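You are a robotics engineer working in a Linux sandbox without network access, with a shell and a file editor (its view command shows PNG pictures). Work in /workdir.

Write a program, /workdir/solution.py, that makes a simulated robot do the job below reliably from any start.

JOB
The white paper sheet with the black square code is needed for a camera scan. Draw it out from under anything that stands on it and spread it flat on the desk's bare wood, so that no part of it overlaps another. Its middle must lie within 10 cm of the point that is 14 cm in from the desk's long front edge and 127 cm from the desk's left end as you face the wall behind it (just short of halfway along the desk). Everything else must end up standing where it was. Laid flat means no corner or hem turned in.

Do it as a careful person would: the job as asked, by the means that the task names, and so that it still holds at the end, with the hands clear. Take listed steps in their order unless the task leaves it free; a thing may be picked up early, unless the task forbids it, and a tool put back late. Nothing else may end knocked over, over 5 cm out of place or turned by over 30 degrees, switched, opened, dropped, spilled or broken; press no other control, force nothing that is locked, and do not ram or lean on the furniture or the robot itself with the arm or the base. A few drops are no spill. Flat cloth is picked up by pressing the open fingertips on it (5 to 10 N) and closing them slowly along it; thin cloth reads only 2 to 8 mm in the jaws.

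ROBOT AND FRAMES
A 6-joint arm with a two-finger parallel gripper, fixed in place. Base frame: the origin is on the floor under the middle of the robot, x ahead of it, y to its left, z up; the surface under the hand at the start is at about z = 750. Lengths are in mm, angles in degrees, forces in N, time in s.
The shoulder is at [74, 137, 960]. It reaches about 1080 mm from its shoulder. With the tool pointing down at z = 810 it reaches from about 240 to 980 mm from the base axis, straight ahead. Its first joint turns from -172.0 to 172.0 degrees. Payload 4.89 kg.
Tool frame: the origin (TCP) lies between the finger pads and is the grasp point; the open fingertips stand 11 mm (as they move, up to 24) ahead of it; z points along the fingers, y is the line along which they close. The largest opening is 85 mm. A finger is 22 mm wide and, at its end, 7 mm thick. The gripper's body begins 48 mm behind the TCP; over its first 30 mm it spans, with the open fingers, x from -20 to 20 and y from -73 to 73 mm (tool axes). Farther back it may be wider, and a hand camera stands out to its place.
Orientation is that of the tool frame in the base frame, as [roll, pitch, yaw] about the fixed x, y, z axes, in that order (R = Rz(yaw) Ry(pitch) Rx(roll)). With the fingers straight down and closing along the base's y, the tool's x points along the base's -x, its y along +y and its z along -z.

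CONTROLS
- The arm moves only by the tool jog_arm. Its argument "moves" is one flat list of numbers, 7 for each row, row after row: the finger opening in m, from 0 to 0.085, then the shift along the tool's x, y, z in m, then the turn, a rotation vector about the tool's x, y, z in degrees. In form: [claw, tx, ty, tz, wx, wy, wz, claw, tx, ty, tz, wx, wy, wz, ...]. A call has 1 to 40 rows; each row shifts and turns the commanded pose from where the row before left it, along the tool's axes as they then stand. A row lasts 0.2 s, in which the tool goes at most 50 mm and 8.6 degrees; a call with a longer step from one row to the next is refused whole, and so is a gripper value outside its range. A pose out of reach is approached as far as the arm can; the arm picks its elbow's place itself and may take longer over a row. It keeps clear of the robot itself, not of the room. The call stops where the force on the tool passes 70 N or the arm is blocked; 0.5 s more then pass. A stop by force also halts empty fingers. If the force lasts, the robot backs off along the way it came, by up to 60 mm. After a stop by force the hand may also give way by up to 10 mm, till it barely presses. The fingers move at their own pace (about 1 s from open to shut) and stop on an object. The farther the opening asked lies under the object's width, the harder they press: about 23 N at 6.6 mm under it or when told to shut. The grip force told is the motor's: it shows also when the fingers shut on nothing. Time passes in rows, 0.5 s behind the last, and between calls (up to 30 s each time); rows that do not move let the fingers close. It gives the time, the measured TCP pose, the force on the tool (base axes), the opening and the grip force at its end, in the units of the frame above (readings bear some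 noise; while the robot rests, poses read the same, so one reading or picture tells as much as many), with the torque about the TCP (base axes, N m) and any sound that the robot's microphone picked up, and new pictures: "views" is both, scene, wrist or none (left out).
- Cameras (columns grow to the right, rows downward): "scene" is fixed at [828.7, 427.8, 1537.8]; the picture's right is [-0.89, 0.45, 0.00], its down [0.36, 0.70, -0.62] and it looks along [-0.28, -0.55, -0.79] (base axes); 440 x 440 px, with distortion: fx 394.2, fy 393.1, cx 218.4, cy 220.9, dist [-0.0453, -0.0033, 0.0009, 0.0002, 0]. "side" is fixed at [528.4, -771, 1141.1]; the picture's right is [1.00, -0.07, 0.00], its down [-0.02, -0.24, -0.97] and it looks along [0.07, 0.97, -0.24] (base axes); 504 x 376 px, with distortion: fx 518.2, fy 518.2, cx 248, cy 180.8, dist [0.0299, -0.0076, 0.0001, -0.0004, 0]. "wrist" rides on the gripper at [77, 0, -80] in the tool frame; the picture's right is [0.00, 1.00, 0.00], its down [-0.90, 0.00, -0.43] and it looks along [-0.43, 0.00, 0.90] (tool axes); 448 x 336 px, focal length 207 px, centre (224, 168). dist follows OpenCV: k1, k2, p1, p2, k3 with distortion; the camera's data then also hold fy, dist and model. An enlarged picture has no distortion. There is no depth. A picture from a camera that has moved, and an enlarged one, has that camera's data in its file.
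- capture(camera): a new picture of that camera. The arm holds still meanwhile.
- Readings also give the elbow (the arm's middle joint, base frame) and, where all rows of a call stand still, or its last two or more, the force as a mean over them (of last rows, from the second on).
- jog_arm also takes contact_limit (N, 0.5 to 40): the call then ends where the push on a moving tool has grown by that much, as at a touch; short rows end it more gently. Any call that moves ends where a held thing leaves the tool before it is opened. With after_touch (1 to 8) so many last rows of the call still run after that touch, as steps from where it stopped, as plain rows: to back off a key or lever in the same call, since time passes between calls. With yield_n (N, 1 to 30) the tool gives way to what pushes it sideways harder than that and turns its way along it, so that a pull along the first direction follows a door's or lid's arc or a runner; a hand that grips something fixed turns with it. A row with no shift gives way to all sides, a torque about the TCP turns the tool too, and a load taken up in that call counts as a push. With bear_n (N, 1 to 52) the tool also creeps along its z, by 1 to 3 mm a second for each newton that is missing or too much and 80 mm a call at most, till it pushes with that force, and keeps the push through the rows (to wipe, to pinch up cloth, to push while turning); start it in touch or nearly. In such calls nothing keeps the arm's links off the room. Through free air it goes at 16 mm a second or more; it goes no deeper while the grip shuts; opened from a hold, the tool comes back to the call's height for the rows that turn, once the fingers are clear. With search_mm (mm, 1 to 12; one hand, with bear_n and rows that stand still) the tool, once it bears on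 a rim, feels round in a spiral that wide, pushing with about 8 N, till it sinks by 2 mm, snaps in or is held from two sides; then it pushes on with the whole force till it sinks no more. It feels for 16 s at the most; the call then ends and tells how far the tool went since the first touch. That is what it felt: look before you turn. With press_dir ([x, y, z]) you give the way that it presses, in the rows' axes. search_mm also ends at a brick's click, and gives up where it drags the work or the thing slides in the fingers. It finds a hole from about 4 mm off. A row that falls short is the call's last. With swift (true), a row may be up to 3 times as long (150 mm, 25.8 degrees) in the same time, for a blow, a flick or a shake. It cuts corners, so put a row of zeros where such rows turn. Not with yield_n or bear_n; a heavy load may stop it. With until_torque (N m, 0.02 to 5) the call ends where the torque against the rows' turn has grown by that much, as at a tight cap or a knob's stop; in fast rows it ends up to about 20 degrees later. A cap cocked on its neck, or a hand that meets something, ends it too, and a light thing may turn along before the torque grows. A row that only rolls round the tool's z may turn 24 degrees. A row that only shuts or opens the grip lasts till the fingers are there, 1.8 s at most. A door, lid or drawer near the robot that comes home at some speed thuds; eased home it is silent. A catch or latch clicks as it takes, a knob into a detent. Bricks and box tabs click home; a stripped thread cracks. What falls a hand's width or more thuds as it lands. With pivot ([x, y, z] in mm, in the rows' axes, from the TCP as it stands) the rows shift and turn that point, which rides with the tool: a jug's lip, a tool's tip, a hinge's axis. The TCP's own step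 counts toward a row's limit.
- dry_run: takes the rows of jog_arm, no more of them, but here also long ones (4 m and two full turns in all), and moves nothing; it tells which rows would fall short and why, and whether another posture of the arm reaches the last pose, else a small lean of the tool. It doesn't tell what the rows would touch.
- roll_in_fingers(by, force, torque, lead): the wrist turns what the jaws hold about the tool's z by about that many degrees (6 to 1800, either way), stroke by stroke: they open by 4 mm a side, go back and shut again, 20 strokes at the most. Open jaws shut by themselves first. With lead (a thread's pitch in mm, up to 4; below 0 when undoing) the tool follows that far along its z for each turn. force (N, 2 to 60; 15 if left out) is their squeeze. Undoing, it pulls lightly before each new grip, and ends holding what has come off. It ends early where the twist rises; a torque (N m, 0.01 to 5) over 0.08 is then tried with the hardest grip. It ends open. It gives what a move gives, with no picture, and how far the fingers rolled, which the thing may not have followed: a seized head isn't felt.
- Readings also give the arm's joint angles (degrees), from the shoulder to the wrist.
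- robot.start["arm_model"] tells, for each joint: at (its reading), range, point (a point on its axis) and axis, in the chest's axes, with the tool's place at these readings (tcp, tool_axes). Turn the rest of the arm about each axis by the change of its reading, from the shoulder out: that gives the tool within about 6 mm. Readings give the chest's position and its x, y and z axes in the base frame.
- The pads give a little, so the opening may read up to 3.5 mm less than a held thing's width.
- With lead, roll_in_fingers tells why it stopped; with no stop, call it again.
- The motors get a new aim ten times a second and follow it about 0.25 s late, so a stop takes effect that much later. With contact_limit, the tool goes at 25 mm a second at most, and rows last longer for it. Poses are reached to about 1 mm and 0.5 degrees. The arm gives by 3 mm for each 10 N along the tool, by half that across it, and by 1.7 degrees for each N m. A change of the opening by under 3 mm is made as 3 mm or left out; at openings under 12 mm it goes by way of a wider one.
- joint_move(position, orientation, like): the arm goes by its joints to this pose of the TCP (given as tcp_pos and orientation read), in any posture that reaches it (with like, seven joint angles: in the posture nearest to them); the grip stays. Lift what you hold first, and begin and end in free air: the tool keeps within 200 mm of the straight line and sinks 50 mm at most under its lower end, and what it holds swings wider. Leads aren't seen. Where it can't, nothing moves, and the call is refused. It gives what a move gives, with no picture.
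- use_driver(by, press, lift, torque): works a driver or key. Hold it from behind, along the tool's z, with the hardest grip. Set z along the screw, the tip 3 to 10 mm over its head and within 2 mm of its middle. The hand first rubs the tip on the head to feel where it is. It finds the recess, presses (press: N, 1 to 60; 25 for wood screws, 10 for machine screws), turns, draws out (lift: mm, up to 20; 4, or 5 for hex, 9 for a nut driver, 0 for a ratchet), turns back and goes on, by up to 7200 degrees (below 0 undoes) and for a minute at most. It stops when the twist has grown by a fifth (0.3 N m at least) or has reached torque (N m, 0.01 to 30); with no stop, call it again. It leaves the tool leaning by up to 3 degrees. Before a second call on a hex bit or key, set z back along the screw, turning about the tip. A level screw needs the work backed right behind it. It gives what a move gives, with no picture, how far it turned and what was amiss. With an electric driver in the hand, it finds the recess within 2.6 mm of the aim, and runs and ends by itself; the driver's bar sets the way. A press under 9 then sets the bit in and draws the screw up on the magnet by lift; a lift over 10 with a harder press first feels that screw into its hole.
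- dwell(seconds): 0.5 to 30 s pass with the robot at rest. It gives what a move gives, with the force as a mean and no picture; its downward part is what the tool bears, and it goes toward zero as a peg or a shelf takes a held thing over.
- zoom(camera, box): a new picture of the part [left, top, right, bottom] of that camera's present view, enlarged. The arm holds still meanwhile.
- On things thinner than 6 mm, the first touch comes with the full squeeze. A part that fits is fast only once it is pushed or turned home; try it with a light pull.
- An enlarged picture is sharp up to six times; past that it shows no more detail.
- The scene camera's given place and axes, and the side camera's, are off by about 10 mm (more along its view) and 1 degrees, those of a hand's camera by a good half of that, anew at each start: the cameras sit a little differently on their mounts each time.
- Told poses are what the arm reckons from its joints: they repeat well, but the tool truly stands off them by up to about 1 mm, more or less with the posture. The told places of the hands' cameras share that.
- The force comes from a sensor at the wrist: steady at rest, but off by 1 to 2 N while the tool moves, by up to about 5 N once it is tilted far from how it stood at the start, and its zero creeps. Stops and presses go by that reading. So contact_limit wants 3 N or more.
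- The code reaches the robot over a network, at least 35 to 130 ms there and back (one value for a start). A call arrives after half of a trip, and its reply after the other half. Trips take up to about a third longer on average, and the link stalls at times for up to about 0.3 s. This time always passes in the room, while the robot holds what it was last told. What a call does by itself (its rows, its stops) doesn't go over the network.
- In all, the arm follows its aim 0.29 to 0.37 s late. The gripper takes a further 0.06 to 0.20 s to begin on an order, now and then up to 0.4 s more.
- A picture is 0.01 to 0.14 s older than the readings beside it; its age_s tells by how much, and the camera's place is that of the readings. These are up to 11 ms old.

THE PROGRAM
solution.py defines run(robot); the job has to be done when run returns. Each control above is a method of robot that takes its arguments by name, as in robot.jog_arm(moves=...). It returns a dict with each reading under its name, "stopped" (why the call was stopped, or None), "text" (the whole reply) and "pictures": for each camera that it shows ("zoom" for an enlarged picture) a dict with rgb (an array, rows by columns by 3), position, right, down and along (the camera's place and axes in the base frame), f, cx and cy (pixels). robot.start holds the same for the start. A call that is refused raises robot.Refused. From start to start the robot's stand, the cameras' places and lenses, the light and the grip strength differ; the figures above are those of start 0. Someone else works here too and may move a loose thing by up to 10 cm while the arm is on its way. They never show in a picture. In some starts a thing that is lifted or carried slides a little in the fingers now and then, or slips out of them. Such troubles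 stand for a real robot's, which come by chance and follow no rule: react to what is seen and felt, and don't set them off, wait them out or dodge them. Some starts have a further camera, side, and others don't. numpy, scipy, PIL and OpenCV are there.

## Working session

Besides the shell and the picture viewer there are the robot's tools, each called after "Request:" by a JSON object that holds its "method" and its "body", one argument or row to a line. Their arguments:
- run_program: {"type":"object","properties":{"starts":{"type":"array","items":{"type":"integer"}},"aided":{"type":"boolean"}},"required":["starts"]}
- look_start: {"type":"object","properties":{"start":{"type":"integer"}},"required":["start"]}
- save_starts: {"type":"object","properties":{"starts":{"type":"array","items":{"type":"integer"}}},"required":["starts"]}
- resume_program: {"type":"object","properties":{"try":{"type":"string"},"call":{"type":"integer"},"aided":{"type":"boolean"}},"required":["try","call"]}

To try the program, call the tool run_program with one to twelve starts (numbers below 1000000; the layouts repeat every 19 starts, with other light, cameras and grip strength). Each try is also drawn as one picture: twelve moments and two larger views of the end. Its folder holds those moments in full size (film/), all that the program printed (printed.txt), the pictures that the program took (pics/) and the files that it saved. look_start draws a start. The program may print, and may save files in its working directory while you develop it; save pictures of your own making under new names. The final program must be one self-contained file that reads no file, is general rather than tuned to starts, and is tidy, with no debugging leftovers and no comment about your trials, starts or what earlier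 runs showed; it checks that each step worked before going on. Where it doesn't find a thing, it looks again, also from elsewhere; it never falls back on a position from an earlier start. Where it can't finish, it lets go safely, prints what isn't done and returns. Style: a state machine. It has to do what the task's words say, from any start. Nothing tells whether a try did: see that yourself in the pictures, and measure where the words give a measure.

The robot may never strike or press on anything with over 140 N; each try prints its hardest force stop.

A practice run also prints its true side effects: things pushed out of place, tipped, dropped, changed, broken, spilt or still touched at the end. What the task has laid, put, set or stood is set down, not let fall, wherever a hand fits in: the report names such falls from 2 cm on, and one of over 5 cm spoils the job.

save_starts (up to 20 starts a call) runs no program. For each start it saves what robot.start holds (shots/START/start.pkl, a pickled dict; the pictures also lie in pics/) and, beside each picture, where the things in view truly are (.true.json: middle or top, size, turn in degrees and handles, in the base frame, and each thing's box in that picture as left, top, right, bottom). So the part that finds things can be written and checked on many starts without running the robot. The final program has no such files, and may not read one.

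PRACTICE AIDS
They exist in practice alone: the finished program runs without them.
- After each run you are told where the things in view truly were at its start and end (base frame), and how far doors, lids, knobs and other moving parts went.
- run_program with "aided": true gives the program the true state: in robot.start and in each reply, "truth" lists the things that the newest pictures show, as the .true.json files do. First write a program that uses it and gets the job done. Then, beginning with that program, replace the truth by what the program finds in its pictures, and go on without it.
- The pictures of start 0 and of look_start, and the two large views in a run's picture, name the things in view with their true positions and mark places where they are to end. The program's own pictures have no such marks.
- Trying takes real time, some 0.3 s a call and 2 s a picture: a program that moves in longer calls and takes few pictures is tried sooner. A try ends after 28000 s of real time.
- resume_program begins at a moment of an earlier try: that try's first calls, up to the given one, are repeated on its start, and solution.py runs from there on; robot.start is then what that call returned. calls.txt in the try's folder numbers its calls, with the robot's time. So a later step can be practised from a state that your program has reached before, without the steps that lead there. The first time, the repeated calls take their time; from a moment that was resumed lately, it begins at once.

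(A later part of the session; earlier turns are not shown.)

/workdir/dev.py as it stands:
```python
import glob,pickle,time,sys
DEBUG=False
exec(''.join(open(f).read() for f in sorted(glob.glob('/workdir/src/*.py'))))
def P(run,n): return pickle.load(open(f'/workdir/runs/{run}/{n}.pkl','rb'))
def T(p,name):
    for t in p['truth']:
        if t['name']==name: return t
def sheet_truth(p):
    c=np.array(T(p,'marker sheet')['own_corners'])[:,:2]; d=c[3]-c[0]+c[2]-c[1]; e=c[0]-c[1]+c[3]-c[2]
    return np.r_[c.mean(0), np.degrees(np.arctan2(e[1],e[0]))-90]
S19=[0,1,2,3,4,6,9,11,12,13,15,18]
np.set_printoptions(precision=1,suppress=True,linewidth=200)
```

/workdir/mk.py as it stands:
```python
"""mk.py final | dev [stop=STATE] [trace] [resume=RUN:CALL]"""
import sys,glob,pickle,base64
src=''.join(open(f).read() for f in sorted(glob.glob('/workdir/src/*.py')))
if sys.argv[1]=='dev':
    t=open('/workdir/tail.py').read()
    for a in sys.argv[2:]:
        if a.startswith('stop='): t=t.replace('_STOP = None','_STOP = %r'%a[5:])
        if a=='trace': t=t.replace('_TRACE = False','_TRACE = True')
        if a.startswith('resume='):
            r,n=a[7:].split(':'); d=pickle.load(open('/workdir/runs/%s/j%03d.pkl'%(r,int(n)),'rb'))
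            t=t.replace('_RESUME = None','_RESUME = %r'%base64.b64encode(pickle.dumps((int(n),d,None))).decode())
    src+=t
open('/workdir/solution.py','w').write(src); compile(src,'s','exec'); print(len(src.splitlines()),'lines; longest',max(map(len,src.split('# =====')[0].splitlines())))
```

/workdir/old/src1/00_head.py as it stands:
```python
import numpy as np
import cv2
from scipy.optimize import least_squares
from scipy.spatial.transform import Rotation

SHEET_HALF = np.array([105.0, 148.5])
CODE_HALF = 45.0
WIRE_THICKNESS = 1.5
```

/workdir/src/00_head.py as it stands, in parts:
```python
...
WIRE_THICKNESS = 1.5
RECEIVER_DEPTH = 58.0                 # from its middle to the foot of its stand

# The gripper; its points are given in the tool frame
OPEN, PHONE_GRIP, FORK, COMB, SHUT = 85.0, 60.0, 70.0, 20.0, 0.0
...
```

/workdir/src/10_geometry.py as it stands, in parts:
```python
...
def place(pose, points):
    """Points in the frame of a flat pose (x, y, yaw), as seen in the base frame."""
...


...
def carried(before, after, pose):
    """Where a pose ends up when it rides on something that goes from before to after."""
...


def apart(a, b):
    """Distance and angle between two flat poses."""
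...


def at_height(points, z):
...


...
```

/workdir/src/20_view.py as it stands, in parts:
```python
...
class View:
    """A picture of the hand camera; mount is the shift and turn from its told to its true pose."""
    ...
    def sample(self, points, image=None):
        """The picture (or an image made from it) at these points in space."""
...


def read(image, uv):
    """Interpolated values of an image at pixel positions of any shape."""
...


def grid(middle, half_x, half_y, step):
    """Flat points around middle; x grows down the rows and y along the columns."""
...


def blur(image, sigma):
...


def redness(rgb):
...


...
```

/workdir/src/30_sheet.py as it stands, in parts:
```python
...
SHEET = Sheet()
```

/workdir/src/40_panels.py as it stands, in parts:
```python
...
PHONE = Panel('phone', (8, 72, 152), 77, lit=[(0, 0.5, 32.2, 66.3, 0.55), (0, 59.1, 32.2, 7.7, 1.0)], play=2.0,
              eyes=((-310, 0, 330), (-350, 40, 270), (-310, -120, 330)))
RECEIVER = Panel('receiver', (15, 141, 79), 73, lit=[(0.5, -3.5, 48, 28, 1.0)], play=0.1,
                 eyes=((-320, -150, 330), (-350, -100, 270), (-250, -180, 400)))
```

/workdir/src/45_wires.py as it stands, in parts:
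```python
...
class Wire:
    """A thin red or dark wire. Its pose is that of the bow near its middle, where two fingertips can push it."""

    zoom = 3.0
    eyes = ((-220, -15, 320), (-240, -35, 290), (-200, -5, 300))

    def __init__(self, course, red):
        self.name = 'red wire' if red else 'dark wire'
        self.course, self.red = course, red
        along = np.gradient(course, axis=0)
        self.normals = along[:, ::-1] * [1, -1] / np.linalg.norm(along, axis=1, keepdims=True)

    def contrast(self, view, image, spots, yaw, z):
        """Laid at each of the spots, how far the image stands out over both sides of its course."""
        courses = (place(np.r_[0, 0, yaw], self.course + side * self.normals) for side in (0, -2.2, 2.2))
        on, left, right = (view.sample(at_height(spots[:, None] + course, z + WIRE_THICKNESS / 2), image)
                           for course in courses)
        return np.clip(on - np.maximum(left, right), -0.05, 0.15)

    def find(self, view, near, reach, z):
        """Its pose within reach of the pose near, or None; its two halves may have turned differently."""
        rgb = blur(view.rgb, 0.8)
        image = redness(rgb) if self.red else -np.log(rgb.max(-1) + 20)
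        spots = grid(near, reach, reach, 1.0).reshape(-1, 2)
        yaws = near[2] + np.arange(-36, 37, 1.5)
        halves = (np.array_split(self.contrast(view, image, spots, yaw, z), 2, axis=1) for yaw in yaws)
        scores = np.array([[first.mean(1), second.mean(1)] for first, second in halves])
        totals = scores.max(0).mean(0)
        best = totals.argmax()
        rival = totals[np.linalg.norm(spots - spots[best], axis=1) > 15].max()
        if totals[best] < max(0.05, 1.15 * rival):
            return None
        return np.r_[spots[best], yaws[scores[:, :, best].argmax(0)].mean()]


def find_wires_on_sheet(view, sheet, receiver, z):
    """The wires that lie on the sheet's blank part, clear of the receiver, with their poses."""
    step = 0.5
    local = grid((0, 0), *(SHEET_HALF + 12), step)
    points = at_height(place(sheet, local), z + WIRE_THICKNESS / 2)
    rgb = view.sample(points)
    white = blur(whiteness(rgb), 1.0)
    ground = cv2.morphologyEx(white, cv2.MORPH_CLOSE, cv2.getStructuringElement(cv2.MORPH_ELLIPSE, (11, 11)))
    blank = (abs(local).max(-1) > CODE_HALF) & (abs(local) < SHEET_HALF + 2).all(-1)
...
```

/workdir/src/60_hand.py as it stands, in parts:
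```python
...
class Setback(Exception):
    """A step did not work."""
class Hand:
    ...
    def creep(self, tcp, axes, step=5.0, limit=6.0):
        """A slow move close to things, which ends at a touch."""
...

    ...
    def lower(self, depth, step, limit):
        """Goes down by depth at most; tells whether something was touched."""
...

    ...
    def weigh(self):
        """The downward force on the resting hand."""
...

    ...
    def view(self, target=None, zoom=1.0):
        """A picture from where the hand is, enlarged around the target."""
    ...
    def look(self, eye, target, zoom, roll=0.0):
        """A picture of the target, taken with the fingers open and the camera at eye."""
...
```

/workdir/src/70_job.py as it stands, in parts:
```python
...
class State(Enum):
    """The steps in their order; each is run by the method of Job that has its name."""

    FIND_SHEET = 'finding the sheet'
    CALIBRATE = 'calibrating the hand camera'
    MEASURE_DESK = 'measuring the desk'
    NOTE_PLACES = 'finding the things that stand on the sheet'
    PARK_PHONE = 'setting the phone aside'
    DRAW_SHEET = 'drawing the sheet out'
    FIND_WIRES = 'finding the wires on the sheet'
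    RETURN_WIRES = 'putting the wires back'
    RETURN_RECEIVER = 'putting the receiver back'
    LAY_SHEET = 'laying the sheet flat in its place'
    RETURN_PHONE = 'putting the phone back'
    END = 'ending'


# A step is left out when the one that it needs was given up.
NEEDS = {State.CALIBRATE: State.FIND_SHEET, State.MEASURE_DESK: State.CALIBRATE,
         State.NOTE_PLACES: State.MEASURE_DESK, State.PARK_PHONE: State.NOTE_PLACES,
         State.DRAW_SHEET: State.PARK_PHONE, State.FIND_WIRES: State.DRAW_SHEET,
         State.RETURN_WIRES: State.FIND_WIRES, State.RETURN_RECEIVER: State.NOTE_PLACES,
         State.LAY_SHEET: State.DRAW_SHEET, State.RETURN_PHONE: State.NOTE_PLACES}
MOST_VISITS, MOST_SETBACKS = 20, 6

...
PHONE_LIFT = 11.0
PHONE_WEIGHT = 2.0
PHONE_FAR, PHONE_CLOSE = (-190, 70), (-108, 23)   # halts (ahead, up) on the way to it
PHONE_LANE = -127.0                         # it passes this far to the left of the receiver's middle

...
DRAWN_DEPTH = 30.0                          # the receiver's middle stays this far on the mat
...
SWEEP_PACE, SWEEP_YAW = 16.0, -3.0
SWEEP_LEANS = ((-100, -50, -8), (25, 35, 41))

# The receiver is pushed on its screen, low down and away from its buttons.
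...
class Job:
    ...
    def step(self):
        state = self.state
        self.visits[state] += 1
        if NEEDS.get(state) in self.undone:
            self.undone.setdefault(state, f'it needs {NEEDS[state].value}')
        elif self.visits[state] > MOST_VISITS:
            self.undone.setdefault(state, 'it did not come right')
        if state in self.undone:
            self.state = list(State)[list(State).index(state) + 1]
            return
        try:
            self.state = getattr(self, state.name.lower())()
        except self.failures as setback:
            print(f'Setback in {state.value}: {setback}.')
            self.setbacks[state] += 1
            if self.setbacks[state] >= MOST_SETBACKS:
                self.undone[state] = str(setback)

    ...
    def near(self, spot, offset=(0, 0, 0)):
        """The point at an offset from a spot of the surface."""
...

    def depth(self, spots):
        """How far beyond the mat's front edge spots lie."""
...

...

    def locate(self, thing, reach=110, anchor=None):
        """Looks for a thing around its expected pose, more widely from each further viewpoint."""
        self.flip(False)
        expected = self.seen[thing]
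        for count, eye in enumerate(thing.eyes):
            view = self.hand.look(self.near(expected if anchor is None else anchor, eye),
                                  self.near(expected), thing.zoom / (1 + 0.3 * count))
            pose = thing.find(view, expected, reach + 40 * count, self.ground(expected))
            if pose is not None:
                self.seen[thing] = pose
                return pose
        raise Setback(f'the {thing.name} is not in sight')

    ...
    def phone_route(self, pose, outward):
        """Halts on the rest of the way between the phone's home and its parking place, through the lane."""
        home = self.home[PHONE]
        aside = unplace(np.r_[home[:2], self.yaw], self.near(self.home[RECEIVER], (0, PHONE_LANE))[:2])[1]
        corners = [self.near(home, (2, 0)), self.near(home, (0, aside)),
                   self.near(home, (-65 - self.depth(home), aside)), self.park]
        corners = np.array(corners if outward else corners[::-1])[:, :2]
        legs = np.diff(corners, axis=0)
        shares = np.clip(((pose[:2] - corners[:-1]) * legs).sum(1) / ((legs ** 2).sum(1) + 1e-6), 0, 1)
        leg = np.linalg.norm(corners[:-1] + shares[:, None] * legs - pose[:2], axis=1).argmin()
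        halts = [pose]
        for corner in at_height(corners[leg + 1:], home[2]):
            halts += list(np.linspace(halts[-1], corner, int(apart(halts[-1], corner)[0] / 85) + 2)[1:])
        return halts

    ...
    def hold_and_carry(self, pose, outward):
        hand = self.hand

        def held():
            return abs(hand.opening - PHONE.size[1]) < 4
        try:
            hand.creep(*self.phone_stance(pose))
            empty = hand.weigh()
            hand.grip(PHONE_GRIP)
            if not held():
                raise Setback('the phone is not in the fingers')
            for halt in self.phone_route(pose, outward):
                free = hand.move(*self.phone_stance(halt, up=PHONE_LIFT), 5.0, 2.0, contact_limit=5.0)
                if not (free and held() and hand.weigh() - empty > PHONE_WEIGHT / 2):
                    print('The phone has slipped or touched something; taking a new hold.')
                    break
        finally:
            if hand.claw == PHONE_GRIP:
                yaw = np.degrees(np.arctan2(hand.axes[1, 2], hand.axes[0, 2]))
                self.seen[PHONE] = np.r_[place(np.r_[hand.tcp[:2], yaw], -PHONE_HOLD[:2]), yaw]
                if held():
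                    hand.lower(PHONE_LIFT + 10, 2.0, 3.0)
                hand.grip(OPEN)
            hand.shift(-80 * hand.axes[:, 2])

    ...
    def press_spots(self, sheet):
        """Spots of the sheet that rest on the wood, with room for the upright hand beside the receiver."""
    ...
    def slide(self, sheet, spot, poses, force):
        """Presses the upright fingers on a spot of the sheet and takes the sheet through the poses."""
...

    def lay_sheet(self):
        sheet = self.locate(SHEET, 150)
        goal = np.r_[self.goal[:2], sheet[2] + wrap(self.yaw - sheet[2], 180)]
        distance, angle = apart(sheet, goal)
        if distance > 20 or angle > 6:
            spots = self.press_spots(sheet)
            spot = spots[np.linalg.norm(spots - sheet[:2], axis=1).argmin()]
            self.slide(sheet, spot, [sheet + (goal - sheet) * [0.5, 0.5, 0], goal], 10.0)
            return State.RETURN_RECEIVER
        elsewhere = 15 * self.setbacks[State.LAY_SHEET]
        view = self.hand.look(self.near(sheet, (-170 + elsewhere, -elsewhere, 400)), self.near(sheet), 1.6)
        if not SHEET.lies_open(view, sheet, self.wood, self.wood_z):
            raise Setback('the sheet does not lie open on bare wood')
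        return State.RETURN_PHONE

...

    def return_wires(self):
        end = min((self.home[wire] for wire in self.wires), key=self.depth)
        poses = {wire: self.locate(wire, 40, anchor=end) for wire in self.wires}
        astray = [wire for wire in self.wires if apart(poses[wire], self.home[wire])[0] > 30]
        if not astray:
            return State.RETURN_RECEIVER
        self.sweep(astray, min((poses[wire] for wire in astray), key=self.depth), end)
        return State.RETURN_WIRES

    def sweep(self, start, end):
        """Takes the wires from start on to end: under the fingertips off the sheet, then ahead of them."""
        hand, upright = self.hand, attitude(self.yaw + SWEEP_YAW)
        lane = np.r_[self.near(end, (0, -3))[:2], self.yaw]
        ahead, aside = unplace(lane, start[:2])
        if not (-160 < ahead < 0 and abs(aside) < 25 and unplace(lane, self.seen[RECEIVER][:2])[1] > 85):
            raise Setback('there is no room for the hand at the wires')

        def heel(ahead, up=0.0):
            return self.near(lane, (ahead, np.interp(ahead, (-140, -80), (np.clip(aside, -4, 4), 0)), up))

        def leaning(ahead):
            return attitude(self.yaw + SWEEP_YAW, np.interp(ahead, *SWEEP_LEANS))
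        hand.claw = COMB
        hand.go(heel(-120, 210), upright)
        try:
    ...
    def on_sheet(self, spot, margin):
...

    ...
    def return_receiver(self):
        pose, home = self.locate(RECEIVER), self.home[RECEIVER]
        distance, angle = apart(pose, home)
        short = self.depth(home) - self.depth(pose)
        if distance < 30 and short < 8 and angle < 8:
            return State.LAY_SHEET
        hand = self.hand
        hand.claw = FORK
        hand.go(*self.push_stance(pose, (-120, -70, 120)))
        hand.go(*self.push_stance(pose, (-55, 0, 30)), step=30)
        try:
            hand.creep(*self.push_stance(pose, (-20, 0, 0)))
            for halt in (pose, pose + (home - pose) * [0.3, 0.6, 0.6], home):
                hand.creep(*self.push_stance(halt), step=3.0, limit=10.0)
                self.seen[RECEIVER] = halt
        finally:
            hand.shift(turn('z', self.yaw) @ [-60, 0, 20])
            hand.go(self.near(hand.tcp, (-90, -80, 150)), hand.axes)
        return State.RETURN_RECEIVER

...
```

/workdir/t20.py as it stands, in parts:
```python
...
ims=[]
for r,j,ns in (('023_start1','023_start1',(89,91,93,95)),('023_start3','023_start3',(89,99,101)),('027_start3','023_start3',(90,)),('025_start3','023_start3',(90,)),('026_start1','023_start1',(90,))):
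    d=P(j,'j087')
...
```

View /workdir/pics/a.png

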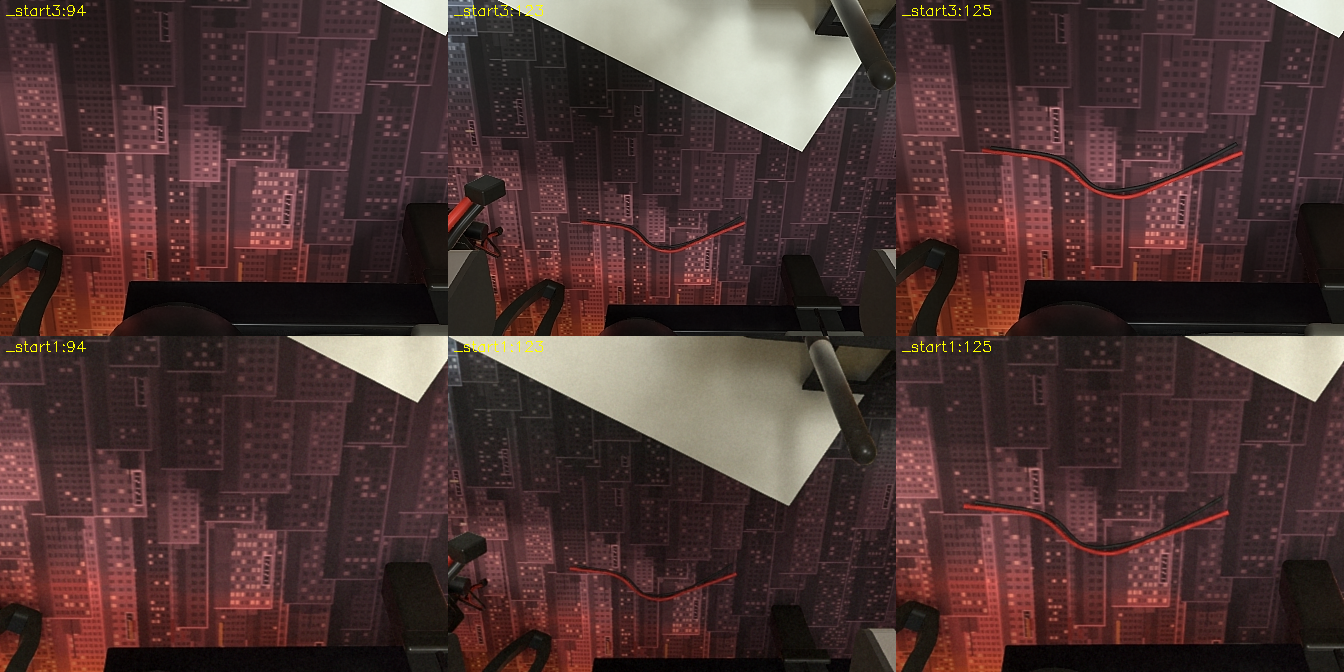

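```bash
cd /workdir && python - <<'E'
s=open('src/45_wires.py').read()
a=s.index("    zoom = 3.0"); b=s.index("def find_wires_on_sheet")
s=s[:a]+'''    def __init__(self, course, red):
        self.name = 'red wire' if red else 'dark wire'
        self.course, self.red = course, red
        along = np.gradient(course, axis=0)
        self.normals = along[:, ::-1] * [1, -1] / np.linalg.norm(along, axis=1, keepdims=True)

    def contrast(self, view, image, spots, yaw, z):
        """Laid at each of the spots, how far the image stands out over both sides of its course."""
        courses = (place(np.r_[0, 0, yaw], self.course + side * self.normals) for side in (0, -2.2, 2.2))
        on, left, right = (view.sample(at_height(spots[:, None] + course, z + WIRE_THICKNESS / 2), image)
                           for course in courses)
        return np.clip(on - np.maximum(left, right), -0.05, 0.3)

    def find(self, view, near, reach, z):
        """Its pose up to reach before or behind the pose near, or None; its halves may have turned apart."""
        rgb = blur(view.rgb, 0.8)
        image = redness(rgb) if self.red else -np.log(rgb.max(-1) + 20)
        spots = grid(near, reach, 15, 1.0).reshape(-1, 2)
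        yaws = near[2] + np.arange(-36, 37, 1.5)
        halves = (np.array_split(self.contrast(view, image, spots, yaw, z), 2, axis=1) for yaw in yaws)
        scores = np.array([[first.mean(1), second.mean(1)] for first, second in halves])
        totals = scores.max(0).mean(0)
        best = totals.argmax()
        rival = totals[abs(spots - spots[best])[:, 0] > 12].max()
        global LAST; LAST = (spots[best], totals[best].round(3), rival.round(3))
        if totals[best] < 1.4 * rival:
            return None
        return np.r_[spots[best], yaws[scores[:, :, best].argmax(0)].mean()]


'''+s[b:]
open('src/45_wires.py','w').write(s)
E
cat > t21.py <<'E'
from dev import *
import dev
for r,j,ns in (('029_start3','j125',(94,125,123)),('030_start1','j125',(94,125,123)),('028_start3','j115',(115,113)),('025_start3','j125',(113,115,117)),('026_start1','j125',(113,115,117))):
    d=P({'025_start3':'029_start3','026_start1':'030_start1'}.get(r,r),j)
    ws=[Wire(*w) for w in d['wires']]; end=d['home']['dark wire']
    for n in ns:
        p=P(r,'v%03d'%n); v=View(p,d['mount']); close=p['f']>700
        o=[]
        for w in ws:
            t=time.time(); f=w.find(v,end-[10 if close else 60,0,0],35 if close else 85,d['z']); o.append((w.name[:3],f,dev.LAST))
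        print(r,n,'close' if close else 'wide',*['%s %s %s %.3f %.3f |'%(a,'NONE' if b is None else 'yaw%.0f'%b[2],*c) for a,b,c in o],round(time.time()-t,1))
E
python t21.py
```

```text
029_start3 94 close dar NONE [1003.7   91.9] 0.053 0.048 | red NONE [1044.7   70.9] 0.010 0.008 | 0.7
029_start3 125 close dar yaw13 [1016.7   84.9] 0.274 0.098 | red yaw9 [1019.7   82.9] 0.300 0.084 | 0.7
029_start3 123 wide dar yaw11 [1016.7   82.9] 0.251 0.074 | red yaw9 [1019.7   82.9] 0.215 0.046 | 1.8
030_start1 94 close dar NONE [1002.2  -27.3] 0.051 0.045 | red NONE [1021.2   -7.3] 0.008 0.008 | 0.5
030_start1 125 close dar yaw10 [1015.2  -14.3] 0.247 0.093 | red yaw7 [1016.2  -12.3] 0.292 0.077 | 0.6
030_start1 123 wide dar yaw12 [1016.2  -13.3] 0.211 0.064 | red yaw8 [1018.2  -12.3] 0.192 0.047 | 1.5
028_start3 115 close dar yaw12 [1016.6   82.9] 0.079 0.055 | red yaw5 [1018.6   81.9] 0.281 0.080 | 0.5
028_start3 113 wide dar yaw17 [909.6  86.9] 0.121 0.048 | red yaw5 [1018.6   81.9] 0.220 0.063 | 1.6
025_start3 113 wide dar yaw18 [967.7  84.9] 0.112 0.050 | red yaw14 [1011.7   81.9] 0.223 0.083 | 1.7
025_start3 115 wide dar yaw19 [966.7  87.9] 0.102 0.052 | red yaw14 [1011.7   81.9] 0.240 0.086 | 1.7
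025_start3 117 wide dar yaw20 [965.7  88.9] 0.126 0.048 | red yaw14 [1011.7   81.9] 0.221 0.087 | 2.0
026_start1 113 wide dar yaw22 [964.2  -7.3] 0.076 0.031 | red yaw16 [1008.2  -10.3] 0.214 0.071 | 1.6
026_start1 115 wide dar yaw24 [961.2  -5.3] 0.082 0.037 | red yaw16 [1007.2  -10.3] 0.218 0.077 | 1.6
026_start1 117 wide dar yaw22 [963.2  -8.3] 0.095 0.033 | red yaw15 [1009.2  -11.3] 0.190 0.063 | 1.6
```

```bash
cd /workdir && python - <<'E'
s=open('src/45_wires.py').read()
s=s.replace("        global LAST; LAST = (spots[best], totals[best].round(3), rival.round(3))\n","")
s=s.replace("if totals[best] < 1.4 * rival:","if totals[best] < max(0.11, 1.4 * rival):").replace("grid(near, reach, 15, 1.0)","grid(near, reach, 18, 1.0)")
open('src/45_wires.py','w').write(s)

s=open('src/70_job.py').read()
def rep(a,b):
    global s
    assert s.count(a)==1,(s.count(a),a); s=s.replace(a,b)
rep("""    LAY_SHEET = 'laying""","""    FREE_SHEET = 'drawing the last corner from under the receiver'
    LAY_SHEET = 'laying""")
rep("""         State.LAY_SHEET: State.DRAW_SHEET, State.RETURN_PHONE: State.NOTE_PLACES}""",
"""         State.FREE_SHEET: State.RETURN_RECEIVER, State.LAY_SHEET: State.FREE_SHEET,
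         State.RETURN_PHONE: State.NOTE_PLACES}""")
rep("""# A step is left out when the one that it needs was given up.
NEEDS = {State.CALIBRATE: State.FIND_SHEET, State.MEASURE_DESK: State.CALIBRATE,
         State.NOTE_PLACES: State.MEASURE_DESK, State.PARK_PHONE: State.NOTE_PLACES,
         State.DRAW_SHEET: State.PARK_PHONE, State.FIND_WIRES: State.DRAW_SHEET,
         State.RETURN_WIRES: State.FIND_WIRES, State.RETURN_RECEIVER: State.NOTE_PLACES,
         State.FREE_SHEET: State.RETURN_RECEIVER, State.LAY_SHEET: State.FREE_SHEET,
         State.RETURN_PHONE: State.NOTE_PLACES}""","""# A step is left out when one that it needs was given up.
NEEDS = {State.CALIBRATE: [State.FIND_SHEET], State.MEASURE_DESK: [State.CALIBRATE],
         State.NOTE_PLACES: [State.MEASURE_DESK], State.PARK_PHONE: [State.NOTE_PLACES],
         State.DRAW_SHEET: [State.PARK_PHONE], State.FIND_WIRES: [State.DRAW_SHEET],
         State.RETURN_WIRES: [State.FIND_WIRES], State.RETURN_RECEIVER: [State.NOTE_PLACES],
         State.FREE_SHEET: [State.DRAW_SHEET, State.RETURN_RECEIVER], State.LAY_SHEET: [State.FREE_SHEET],
         State.RETURN_PHONE: [State.NOTE_PLACES]}""")
rep("""        if NEEDS.get(state) in self.undone:
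            self.undone.setdefault(state, f'it needs {NEEDS[state].value}')
""","""        missing = [need.value for need in NEEDS.get(state, []) if need in self.undone]
        if missing:
            self.undone.setdefault(state, f'it needs {missing[0]}')
""")
# locate without anchor
rep("def locate(self, thing, reach=110, anchor=None):","def locate(self, thing, reach=110):")
rep("""            view = self.hand.look(self.near(expected if anchor is None else anchor, eye),
                                  self.near(expected), thing.zoom / (1 + 0.3 * count))""",
"""            view = self.hand.look(self.near(expected, eye), self.near(expected), thing.zoom / (1 + 0.3 * count))""")
# phone
rep("""        corners = [self.near(home, (2, 0)), self.near(home, (0, aside)),""","""        corners = [self.near(home, (PHONE_BERTH, PHONE_BERTH)), self.near(home, (PHONE_BERTH, aside)),""")
rep("        halts = [pose]\n","        halts = [np.r_[place(pose, (PHONE_BERTH / 2, 0)), pose[2]]]\n")
rep("PHONE_WEIGHT = 2.0\n","PHONE_WEIGHT = 2.0\nPHONE_BERTH = 4.0                           # kept from the plug that hangs before its right edge\n")
rep("""            return abs(hand.opening - PHONE.size[1]) < 4
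""","""            return abs(hand.opening - PHONE.size[1]) < 4

        def borne():
            return held() and hand.weigh() - empty > PHONE_WEIGHT / 2
""")
rep("if not (free and held() and hand.weigh() - empty > PHONE_WEIGHT / 2):","if not (free and borne()):")
rep("""                if held():
                    hand.lower(PHONE_LIFT + 10, 2.0, 3.0)
""","""                for limit in (3.0, 5.0, 8.0):
                    if not borne():
                        break
                    hand.lower(PHONE_LIFT + 10, 2.0, limit)
""")
# wires
a=s.index("    def return_wires(self):"); b=s.index("    def sweep(self")
s=s[:a]+'''    def return_wires(self):
        end = min((self.home[wire] for wire in self.wires), key=self.depth)
        way = np.linspace(carried(self.home[SHEET], self.seen[SHEET], end), end, 41)
        middle, poses = way[20], {}
        for eye in WIRE_EYES:
            view = self.hand.look(self.near(end, eye), self.near(middle), 2.6)
            found = {wire: wire.find(view, middle, apart(middle, end)[0] + 20, self.z)
                     for wire in self.wires if wire not in poses}
            poses.update({wire: pose for wire, pose in found.items() if pose is not None})
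            if len(poses) == len(self.wires):
                break
        astray = [pose for wire, pose in poses.items() if apart(pose, self.home[wire])[0] > 25]
        if len(poses) < len(self.wires):
            # A wire would show on the white sheet, so it lies on the mat beyond.
            astray.append(next(spot for spot in way if not self.on_sheet(spot, 24) or spot is way[-1]))
        if not astray:
            return State.RETURN_RECEIVER
        self.sweep(min(astray, key=self.depth), end)
        self.seen[RECEIVER] = carried(self.home[SHEET], self.locate(SHEET), self.home[RECEIVER])
        if len(poses) < len(self.wires):
            raise Setback('a wire is not in sight')
        return State.RETURN_WIRES

'''+s[b:]
rep("""SWEEP_LEANS = ((-100, -50, -8), (25, 35, 41))""","""SWEEP_LEANS = ((-100, -50, -8), (25, 35, 41))
WIRE_EYES = ((-220, -10, 320), (-190, -5, 280), (-250, -15, 260))""")
# receiver
rep("""        if distance < 30 and short < 8 and angle < 8:
            return State.LAY_SHEET""","""        if distance < 20 and short < 8 and angle < 8:
            return State.FREE_SHEET""")
rep("""            for halt in (pose, pose + (home - pose) * [0.3, 0.6, 0.6], home):
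                hand.creep(""","""            for share in np.linspace(0, 1, int(distance / 25) + 2):
                halt = pose + (home - pose) * np.minimum(share * np.array([1, 1.5, 1.5]), 1)
                hand.creep(""")
rep("""    def lay_sheet(self):
""","""    def free_sheet(self):
        sheet, receiver = self.locate(SHEET, 150), self.seen[RECEIVER]
        if not self.on_sheet(place(receiver, RECEIVER_FEET), 4):
            return State.LAY_SHEET
        spots = self.press_spots(sheet)
        spot = spots[np.linalg.norm((spots - receiver[:2]) * [0.3, 1], axis=1).argmin()]
        pull = min(90.0, self.depth(receiver) - DRAWN_DEPTH)
        self.slide(sheet, spot, [np.r_[self.near(sheet, (-pull, 0))[:2], sheet[2]]], 10.0)
        return State.RETURN_RECEIVER

    def lay_sheet(self):
""")
rep("""            self.slide(sheet, spot, [sheet + (goal - sheet) * [0.5, 0.5, 0], goal], 10.0)
            return State.RETURN_RECEIVER""","""            self.slide(sheet, spot, [sheet + (goal - sheet) * [0.5, 0.5, 0], goal], 10.0)
            return State.LAY_SHEET""")
open('src/70_job.py','w').write(s)
s=open('src/00_head.py').read()
rep("RECEIVER_DEPTH = 58.0                 # from its middle to the foot of its stand\n","""RECEIVER_DEPTH = 58.0                 # from its middle to the foot of its stand
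RECEIVER_FEET = np.r_[np.linspace((-12, -70), (-12, 70), 15), np.linspace((58, -25), (58, 25), 6)]
""")
open('src/00_head.py','w').write(s)
E
grep -n "spot is way" src/70_job.py; sed -i 's/astray.append(next(spot for spot in way if not self.on_sheet(spot, 24) or spot is way\[-1\]))/astray.append(next((spot for spot in way if not self.on_sheet(spot, 24)), way[-8]))/' src/70_job.py
python mk.py dev trace resume=023_start3:87
```

```text
419:            astray.append(next(spot for spot in way if not self.on_sheet(spot, 24) or spot is way[-1]))
1157 lines; longest 113
```

Request:
{"method": "resume_program", "body": {
  "try": "023_start3",
  "call": 87,
  "aided": true
}}

```text
start 3: the program ran to its end; ended at 422 s after 140 calls; force stops 0; side effects: none; picture: runs/031_start3/film.png
truly, at the start (base frame, mm): marker sheet middle [917.0, 63.0, 753.0], its own corners [[877.0, 240.0, 753.0], [763.0, -34.0, 753.0], [957.0, -115.0, 753.0], [1071.0, 159.0, 754.0]], 100% lying open; desk front strip top [600.0, -320.0, 750.0], turned -90.0 degrees; aisle side propeller middle [851.0, -90.0, 870.0], turned -90.0 degrees; aisle side small motor middle [857.0, -106.0, 857.0], turned to 0.0 degrees (shut 0.0, open 360.0)
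truly, at the end (base frame, mm): marker sheet middle [614.0, -30.0, 750.0], its own corners [[510.0, 119.0, 750.0], [508.0, -178.0, 750.0], [718.0, -179.0, 750.0], [720.0, 118.0, 750.0]], 100% lying open; desk front strip top [600.0, -320.0, 750.0], turned -90.0 degrees; lock nut middle [856.0, -106.0, 877.0], turned -90.0 degrees; aisle side propeller middle [850.0, -90.0, 870.0], turned -90.0 degrees; aisle side small motor middle [856.0, -106.0, 857.0], turned to 0.0 degrees (shut 0.0, open 360.0); phone middle [932.0, 27.0, 828.0], turned -93.0 degrees; inner whip aerial middle [956.0, 125.0, 876.0], turned to -0.3 degrees (shut 0.0, open 75.0); receiver power button middle [937.0, 104.0, 825.0], slid to -0.0 (shut 0.0, open 1.0); receiver search button middle [934.0, 104.0, 811.0], slid to -0.0 (shut 0.0, open 1.0); receiver band button middle [930.0, 104.0, 797.0], slid to -0.0 (shut 0.0, open 1.0); outer whip aerial middle [956.0, 201.0, 878.0], turned to -0.3 degrees (shut 0.0, open 75.0); receiver channel button middle [927.0, 104.0, 783.0], slid to -0.0 (shut 0.0, open 1.0); propeller nut middle [1034.0, 64.0, 911.0], turned -90.0 degrees; receiver record button middle [923.0, 104.0, 770.0], slid to -0.0 (shut 0.0, open 1.0); phone stand middle [967.0, 26.0, 784.0], turned to 43.8 degrees (shut 0.0, open 44.0); cream flight battery middle [984.0, -90.0, 881.0], turned -90.0 degrees
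truly, parts that move: aisle side small motor turns from 0 (shut) to 360 (open) degrees: 0 at the start, 0 to 0 on the way, 0 at the end; inner whip aerial turns from 0 (shut) to 75 (open) degrees: -0.1 at the start, -0.3 to -0.1 on the way, -0.3 at the end; receiver power button slides from 0 (shut) to 1 (open) mm: -0 at the start, -0 to -0 on the way, -0 at the end; receiver search button slides from 0 (shut) to 1 (open) mm: -0 at the start, -0 to -0 on the way, -0 at the end; receiver band button slides from 0 (shut) to 1 (open) mm: -0 at the start, -0 to -0 on the way, -0 at the end; receiver channel button slides from 0 (shut) to 1 (open) mm: -0 at the start, -0 to -0 on the way, -0 at the end; outer whip aerial turns from 0 (shut) to 75 (open) degrees: -0.1 at the start, -0.3 to -0.1 on the way, -0.3 at the end; receiver record button slides from 0 (shut) to 1 (open) mm: -0 at the start, -0 to -0 on the way, -0 at the end
Done: the sheet lies flat in its place and the other things are back where they were.
```

```bash
cd /workdir && cat > sm.sh <<'E'
#!/bin/bash
# sm.sh run : one line a state visit, with the last truth seen in it
python - "$@" <<'P'
import sys,re
for run in sys.argv[1:]:
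    print('##',run); last={}; cur=None; t=0
    def flush():
        if cur: print('%-26s'%cur, 't=%d'%t, ' '.join(v for k,v in last.items() if k in ch))
    ch=set()
    for l in open(f'/workdir/runs/{run}/log.txt'):
        if l.startswith('==='):
            flush(); cur=' '.join(l.split()[2:]); ch=set()
        m=re.match(r'\s*\d+ ([\d.]+) (jog|dwe|joi)',l)
        if m: t=float(m.group(1))
        for m in re.finditer(r'(sheet|video|phone|black|red j|usb s)\([^)]*\)',l):
            if last.get(m.group(1))!=m.group(0): ch.add(m.group(1))
            last[m.group(1)]=m.group(0)
    flush(); print(open(f'/workdir/runs/{run}/printed.txt').read()[-900:])
P
E
chmod +x sm.sh; ./sm.sh 031_start3
```

```text
## 031_start3
88 FIND_WIRES              t=161 sheet(783,72,-24.1 top754 open1.0) video(808,181,793 y-1 t73) black(876,82,754) red j(886,80,754)
90 RETURN_WIRES            t=224 sheet(784,72,-24.1 top754 open1.0) black(1007,77,754) red j(1009,75,754) usb s(843,294,758 y86 t90) phone(696,-275,825 y-3 t77)
121 RETURN_WIRES           t=227 
123 RETURN_RECEIVER        t=261 sheet(832,68,-24.1 top754 open1.0) video(936,172,793 y1 t77)
137 RETURN_RECEIVER        t=262 
139 FREE_SHEET             t=280 sheet(744,63,-27.6 top754 open1.0) video(854,161,793 y-2 t77)
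148 RETURN_RECEIVER        t=303 sheet(744,64,-27.7 top754 open1.0) video(937,166,793 y1 t76)
160 RETURN_RECEIVER        t=305 
162 FREE_SHEET             t=307 
164 LAY_SHEET              t=329 sheet(614,-30,-0.2 top751 open1.0)
174 LAY_SHEET              t=333 sheet(614,-30,-0.4 top751 open1.0)
178 RETURN_PHONE           t=404 phone(932,27,828 y-3 t77)
213 RETURN_PHONE           t=405 
215 RETURN_RECEIVER        t=413 
219 FREE_SHEET             t=416 
221 LAY_SHEET              t=419 
225 RETURN_PHONE           t=421 
Done: the sheet lies flat in its place and the other things are back where they were.
```

```bash
cd /workdir; ls; wc -l src/*.py; cat mk.py; cat tail.py
```

```text
body.py
cal19.pkl
cal19b.pkl
cs.py
dev.py
e1.py
ex.py
exp.py
last.sh
lg.sh
lib.py
mk.py
mk.sh
mont.py
old
pics
runs
shots
show.py
sm.sh
solution.py
src
start0
t1.py
t10.py
t11.py
t12.py
t13.py
t14.py
t15.py
t16.py
t2.py
t20.py
t21.py
t3.py
t4.py
t5.py
t6.py
t7.py
t8.py
t9.py
tail.py
tile.py
tri.py
   35 src/00_head.py
   50 src/10_geometry.py
  124 src/20_view.py
   31 src/25_desk.py
   76 src/30_sheet.py
   93 src/40_panels.py
   66 src/45_wires.py
  122 src/60_hand.py
  495 src/70_job.py
 1092 total
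"""mk.py final | dev [stop=STATE] [trace] [resume=RUN:CALL]"""
import sys,glob,pickle,base64
src=''.join(open(f).read() for f in sorted(glob.glob('/workdir/src/*.py')))
if sys.argv[1]=='dev':
    t=open('/workdir/tail.py').read()
    for a in sys.argv[2:]:
        if a.startswith('stop='): t=t.replace('_STOP = None','_STOP = %r'%a[5:])
        if a=='trace': t=t.replace('_TRACE = False','_TRACE = True')
        if a.startswith('resume='):
            r,n=a[7:].split(':'); d=pickle.load(open('/workdir/runs/%s/j%03d.pkl'%(r,int(n)),'rb'))
            t=t.replace('_RESUME = None','_RESUME = %r'%base64.b64encode(pickle.dumps((int(n),d,None))).decode())
    src+=t
open('/workdir/solution.py','w').write(src); compile(src,'s','exec'); print(len(src.splitlines()),'lines; longest',max(map(len,src.split('# =====')[0].splitlines())))


# ======================= development wrapper (not part of the final program)
import pickle as _pk, base64 as _b64, traceback as _tb, time as _time
_RESUME = None
_STOP = None
_NAMES = ('marker sheet', 'video receiver', 'phone', 'black jumper wire', 'red jumper wire', 'usb stick')
def _log(*a):
    with open('log.txt', 'a') as f: print(*a, file=f)
def _tr(r):
    out = []
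    for t in r.get('truth', []) or []:
        if t['name'] == 'marker sheet':
            c = np.array(t['own_corners'])[:, :2]; e = c[0] - c[1] + c[3] - c[2]
            out.append('sheet(%.0f,%.0f,%.1f top%.0f open%s)' % (*c.mean(0), np.degrees(np.arctan2(e[1], e[0])) - 90, t['top_z'], t.get('lies_open')))
        elif t['name'] in _NAMES:
            out.append('%s(%.0f,%.0f,%.0f%s)' % (t['name'][:5], *t['centre'], '' if t.get('yaw') is None else ' y%.0f t%s' % (t['yaw'] + 90, t.get('tilt'))))
    return ' '.join(out)
class _Proxy:
    def __init__(s, robot, n=0):
        s._r = robot; s.start = robot.start; s.Refused = robot.Refused; s.n = n; s.aided = bool(robot.start.get('truth'))
    def __getattr__(s, name):
        def call(**k):
            if name == 'jog_arm' and s.aided and _TRACE and ('bear_n' in k or 'contact_limit' in k): k['views'] = 'wrist'
            r = getattr(s._r, name)(**k); s.n += 1
            if name in ('zoom', 'capture'):
                pic = dict(next(iter(r['pictures'].values()))); pic['truth'] = r.get('truth', [])
                _pk.dump(pic, open('v%03d.pkl' % s.n, 'wb')); _log('%3d %s' % (s.n, name), _tr(r))
            else:
                _log('%3d %.1f %s' % (s.n, r['time'], name[:3]), r['tcp_pos'], r['orientation'], 'F', r['contact_force'], 'op', r['opening'], r['finger_force'],
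                     {a: b for a, b in k.items() if a in ('bear_n', 'contact_limit')} or '', (r['stopped'] or '')[:70], r.get('sound') or '', _tr(r) if 'views' in k else '')
            return r
        return call
_TRACE = False
_KEYS = 'z wood_z yaw wood mat_edge goal park tows check_again'.split()
def _dump(job):
    key = lambda t: t.name
    return dict({k: getattr(job, k) for k in _KEYS}, state=job.state.name, mount=job.hand.mount, flipped=job.hand.flipped, claw=job.hand.claw,
                visits={k.name: v for k, v in job.visits.items()}, wires=[(w.course, w.red) for w in job.wires],
                home={key(t): p for t, p in job.home.items()}, seen={key(t): p for t, p in job.seen.items()})
def run(robot):
    np.set_printoptions(precision=1, suppress=True, linewidth=200)
    if _RESUME:
        n, d, lens = _pk.loads(_b64.b64decode(_RESUME))
        proxy = _Proxy(robot, n); proxy.start = robot.jog_arm(moves=[d['claw'] / 1000, 0, 0, 0, 0, 0, 0], views='wrist'); proxy.n += 1
        proxy.aided = bool(proxy.start.get('truth'))
        job = Job(proxy)
        for k in _KEYS: setattr(job, k, d[k])
        job.state = State[d['state']]; job.hand.mount = d['mount']; job.hand.flipped = d['flipped']; job.hand.claw = d['claw']
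        job.visits = Counter({State[k]: v for k, v in d['visits'].items()}); job.wires = [Wire(*w) for w in d['wires']]
        things = {t.name: t for t in [SHEET, PHONE, RECEIVER] + job.wires}
        job.home = {things[k]: v for k, v in d['home'].items()}; job.seen = {things[k]: v for k, v in d['seen'].items()}
    else:
        proxy = _Proxy(robot); job = Job(proxy)
    step = job.step
    def logged():
        before = job.state
        _pk.dump(_dump(job), open('j%03d.pkl' % proxy.n, 'wb'))
        _log('=== call', proxy.n, before.name)
        if _STOP == before.name: job.state = State.END; return
        step()
        _log('    ->', job.state.name, {t.name: p.round(1).tolist() for t, p in job.seen.items()})
        if before is State.NOTE_PLACES: _log('    mount', job.hand.mount, 'z', job.z, 'yaw', job.yaw, 'mat', job.mat_edge, 'goal', job.goal, 'park', job.park)
    job.step = logged
    job.run()
```

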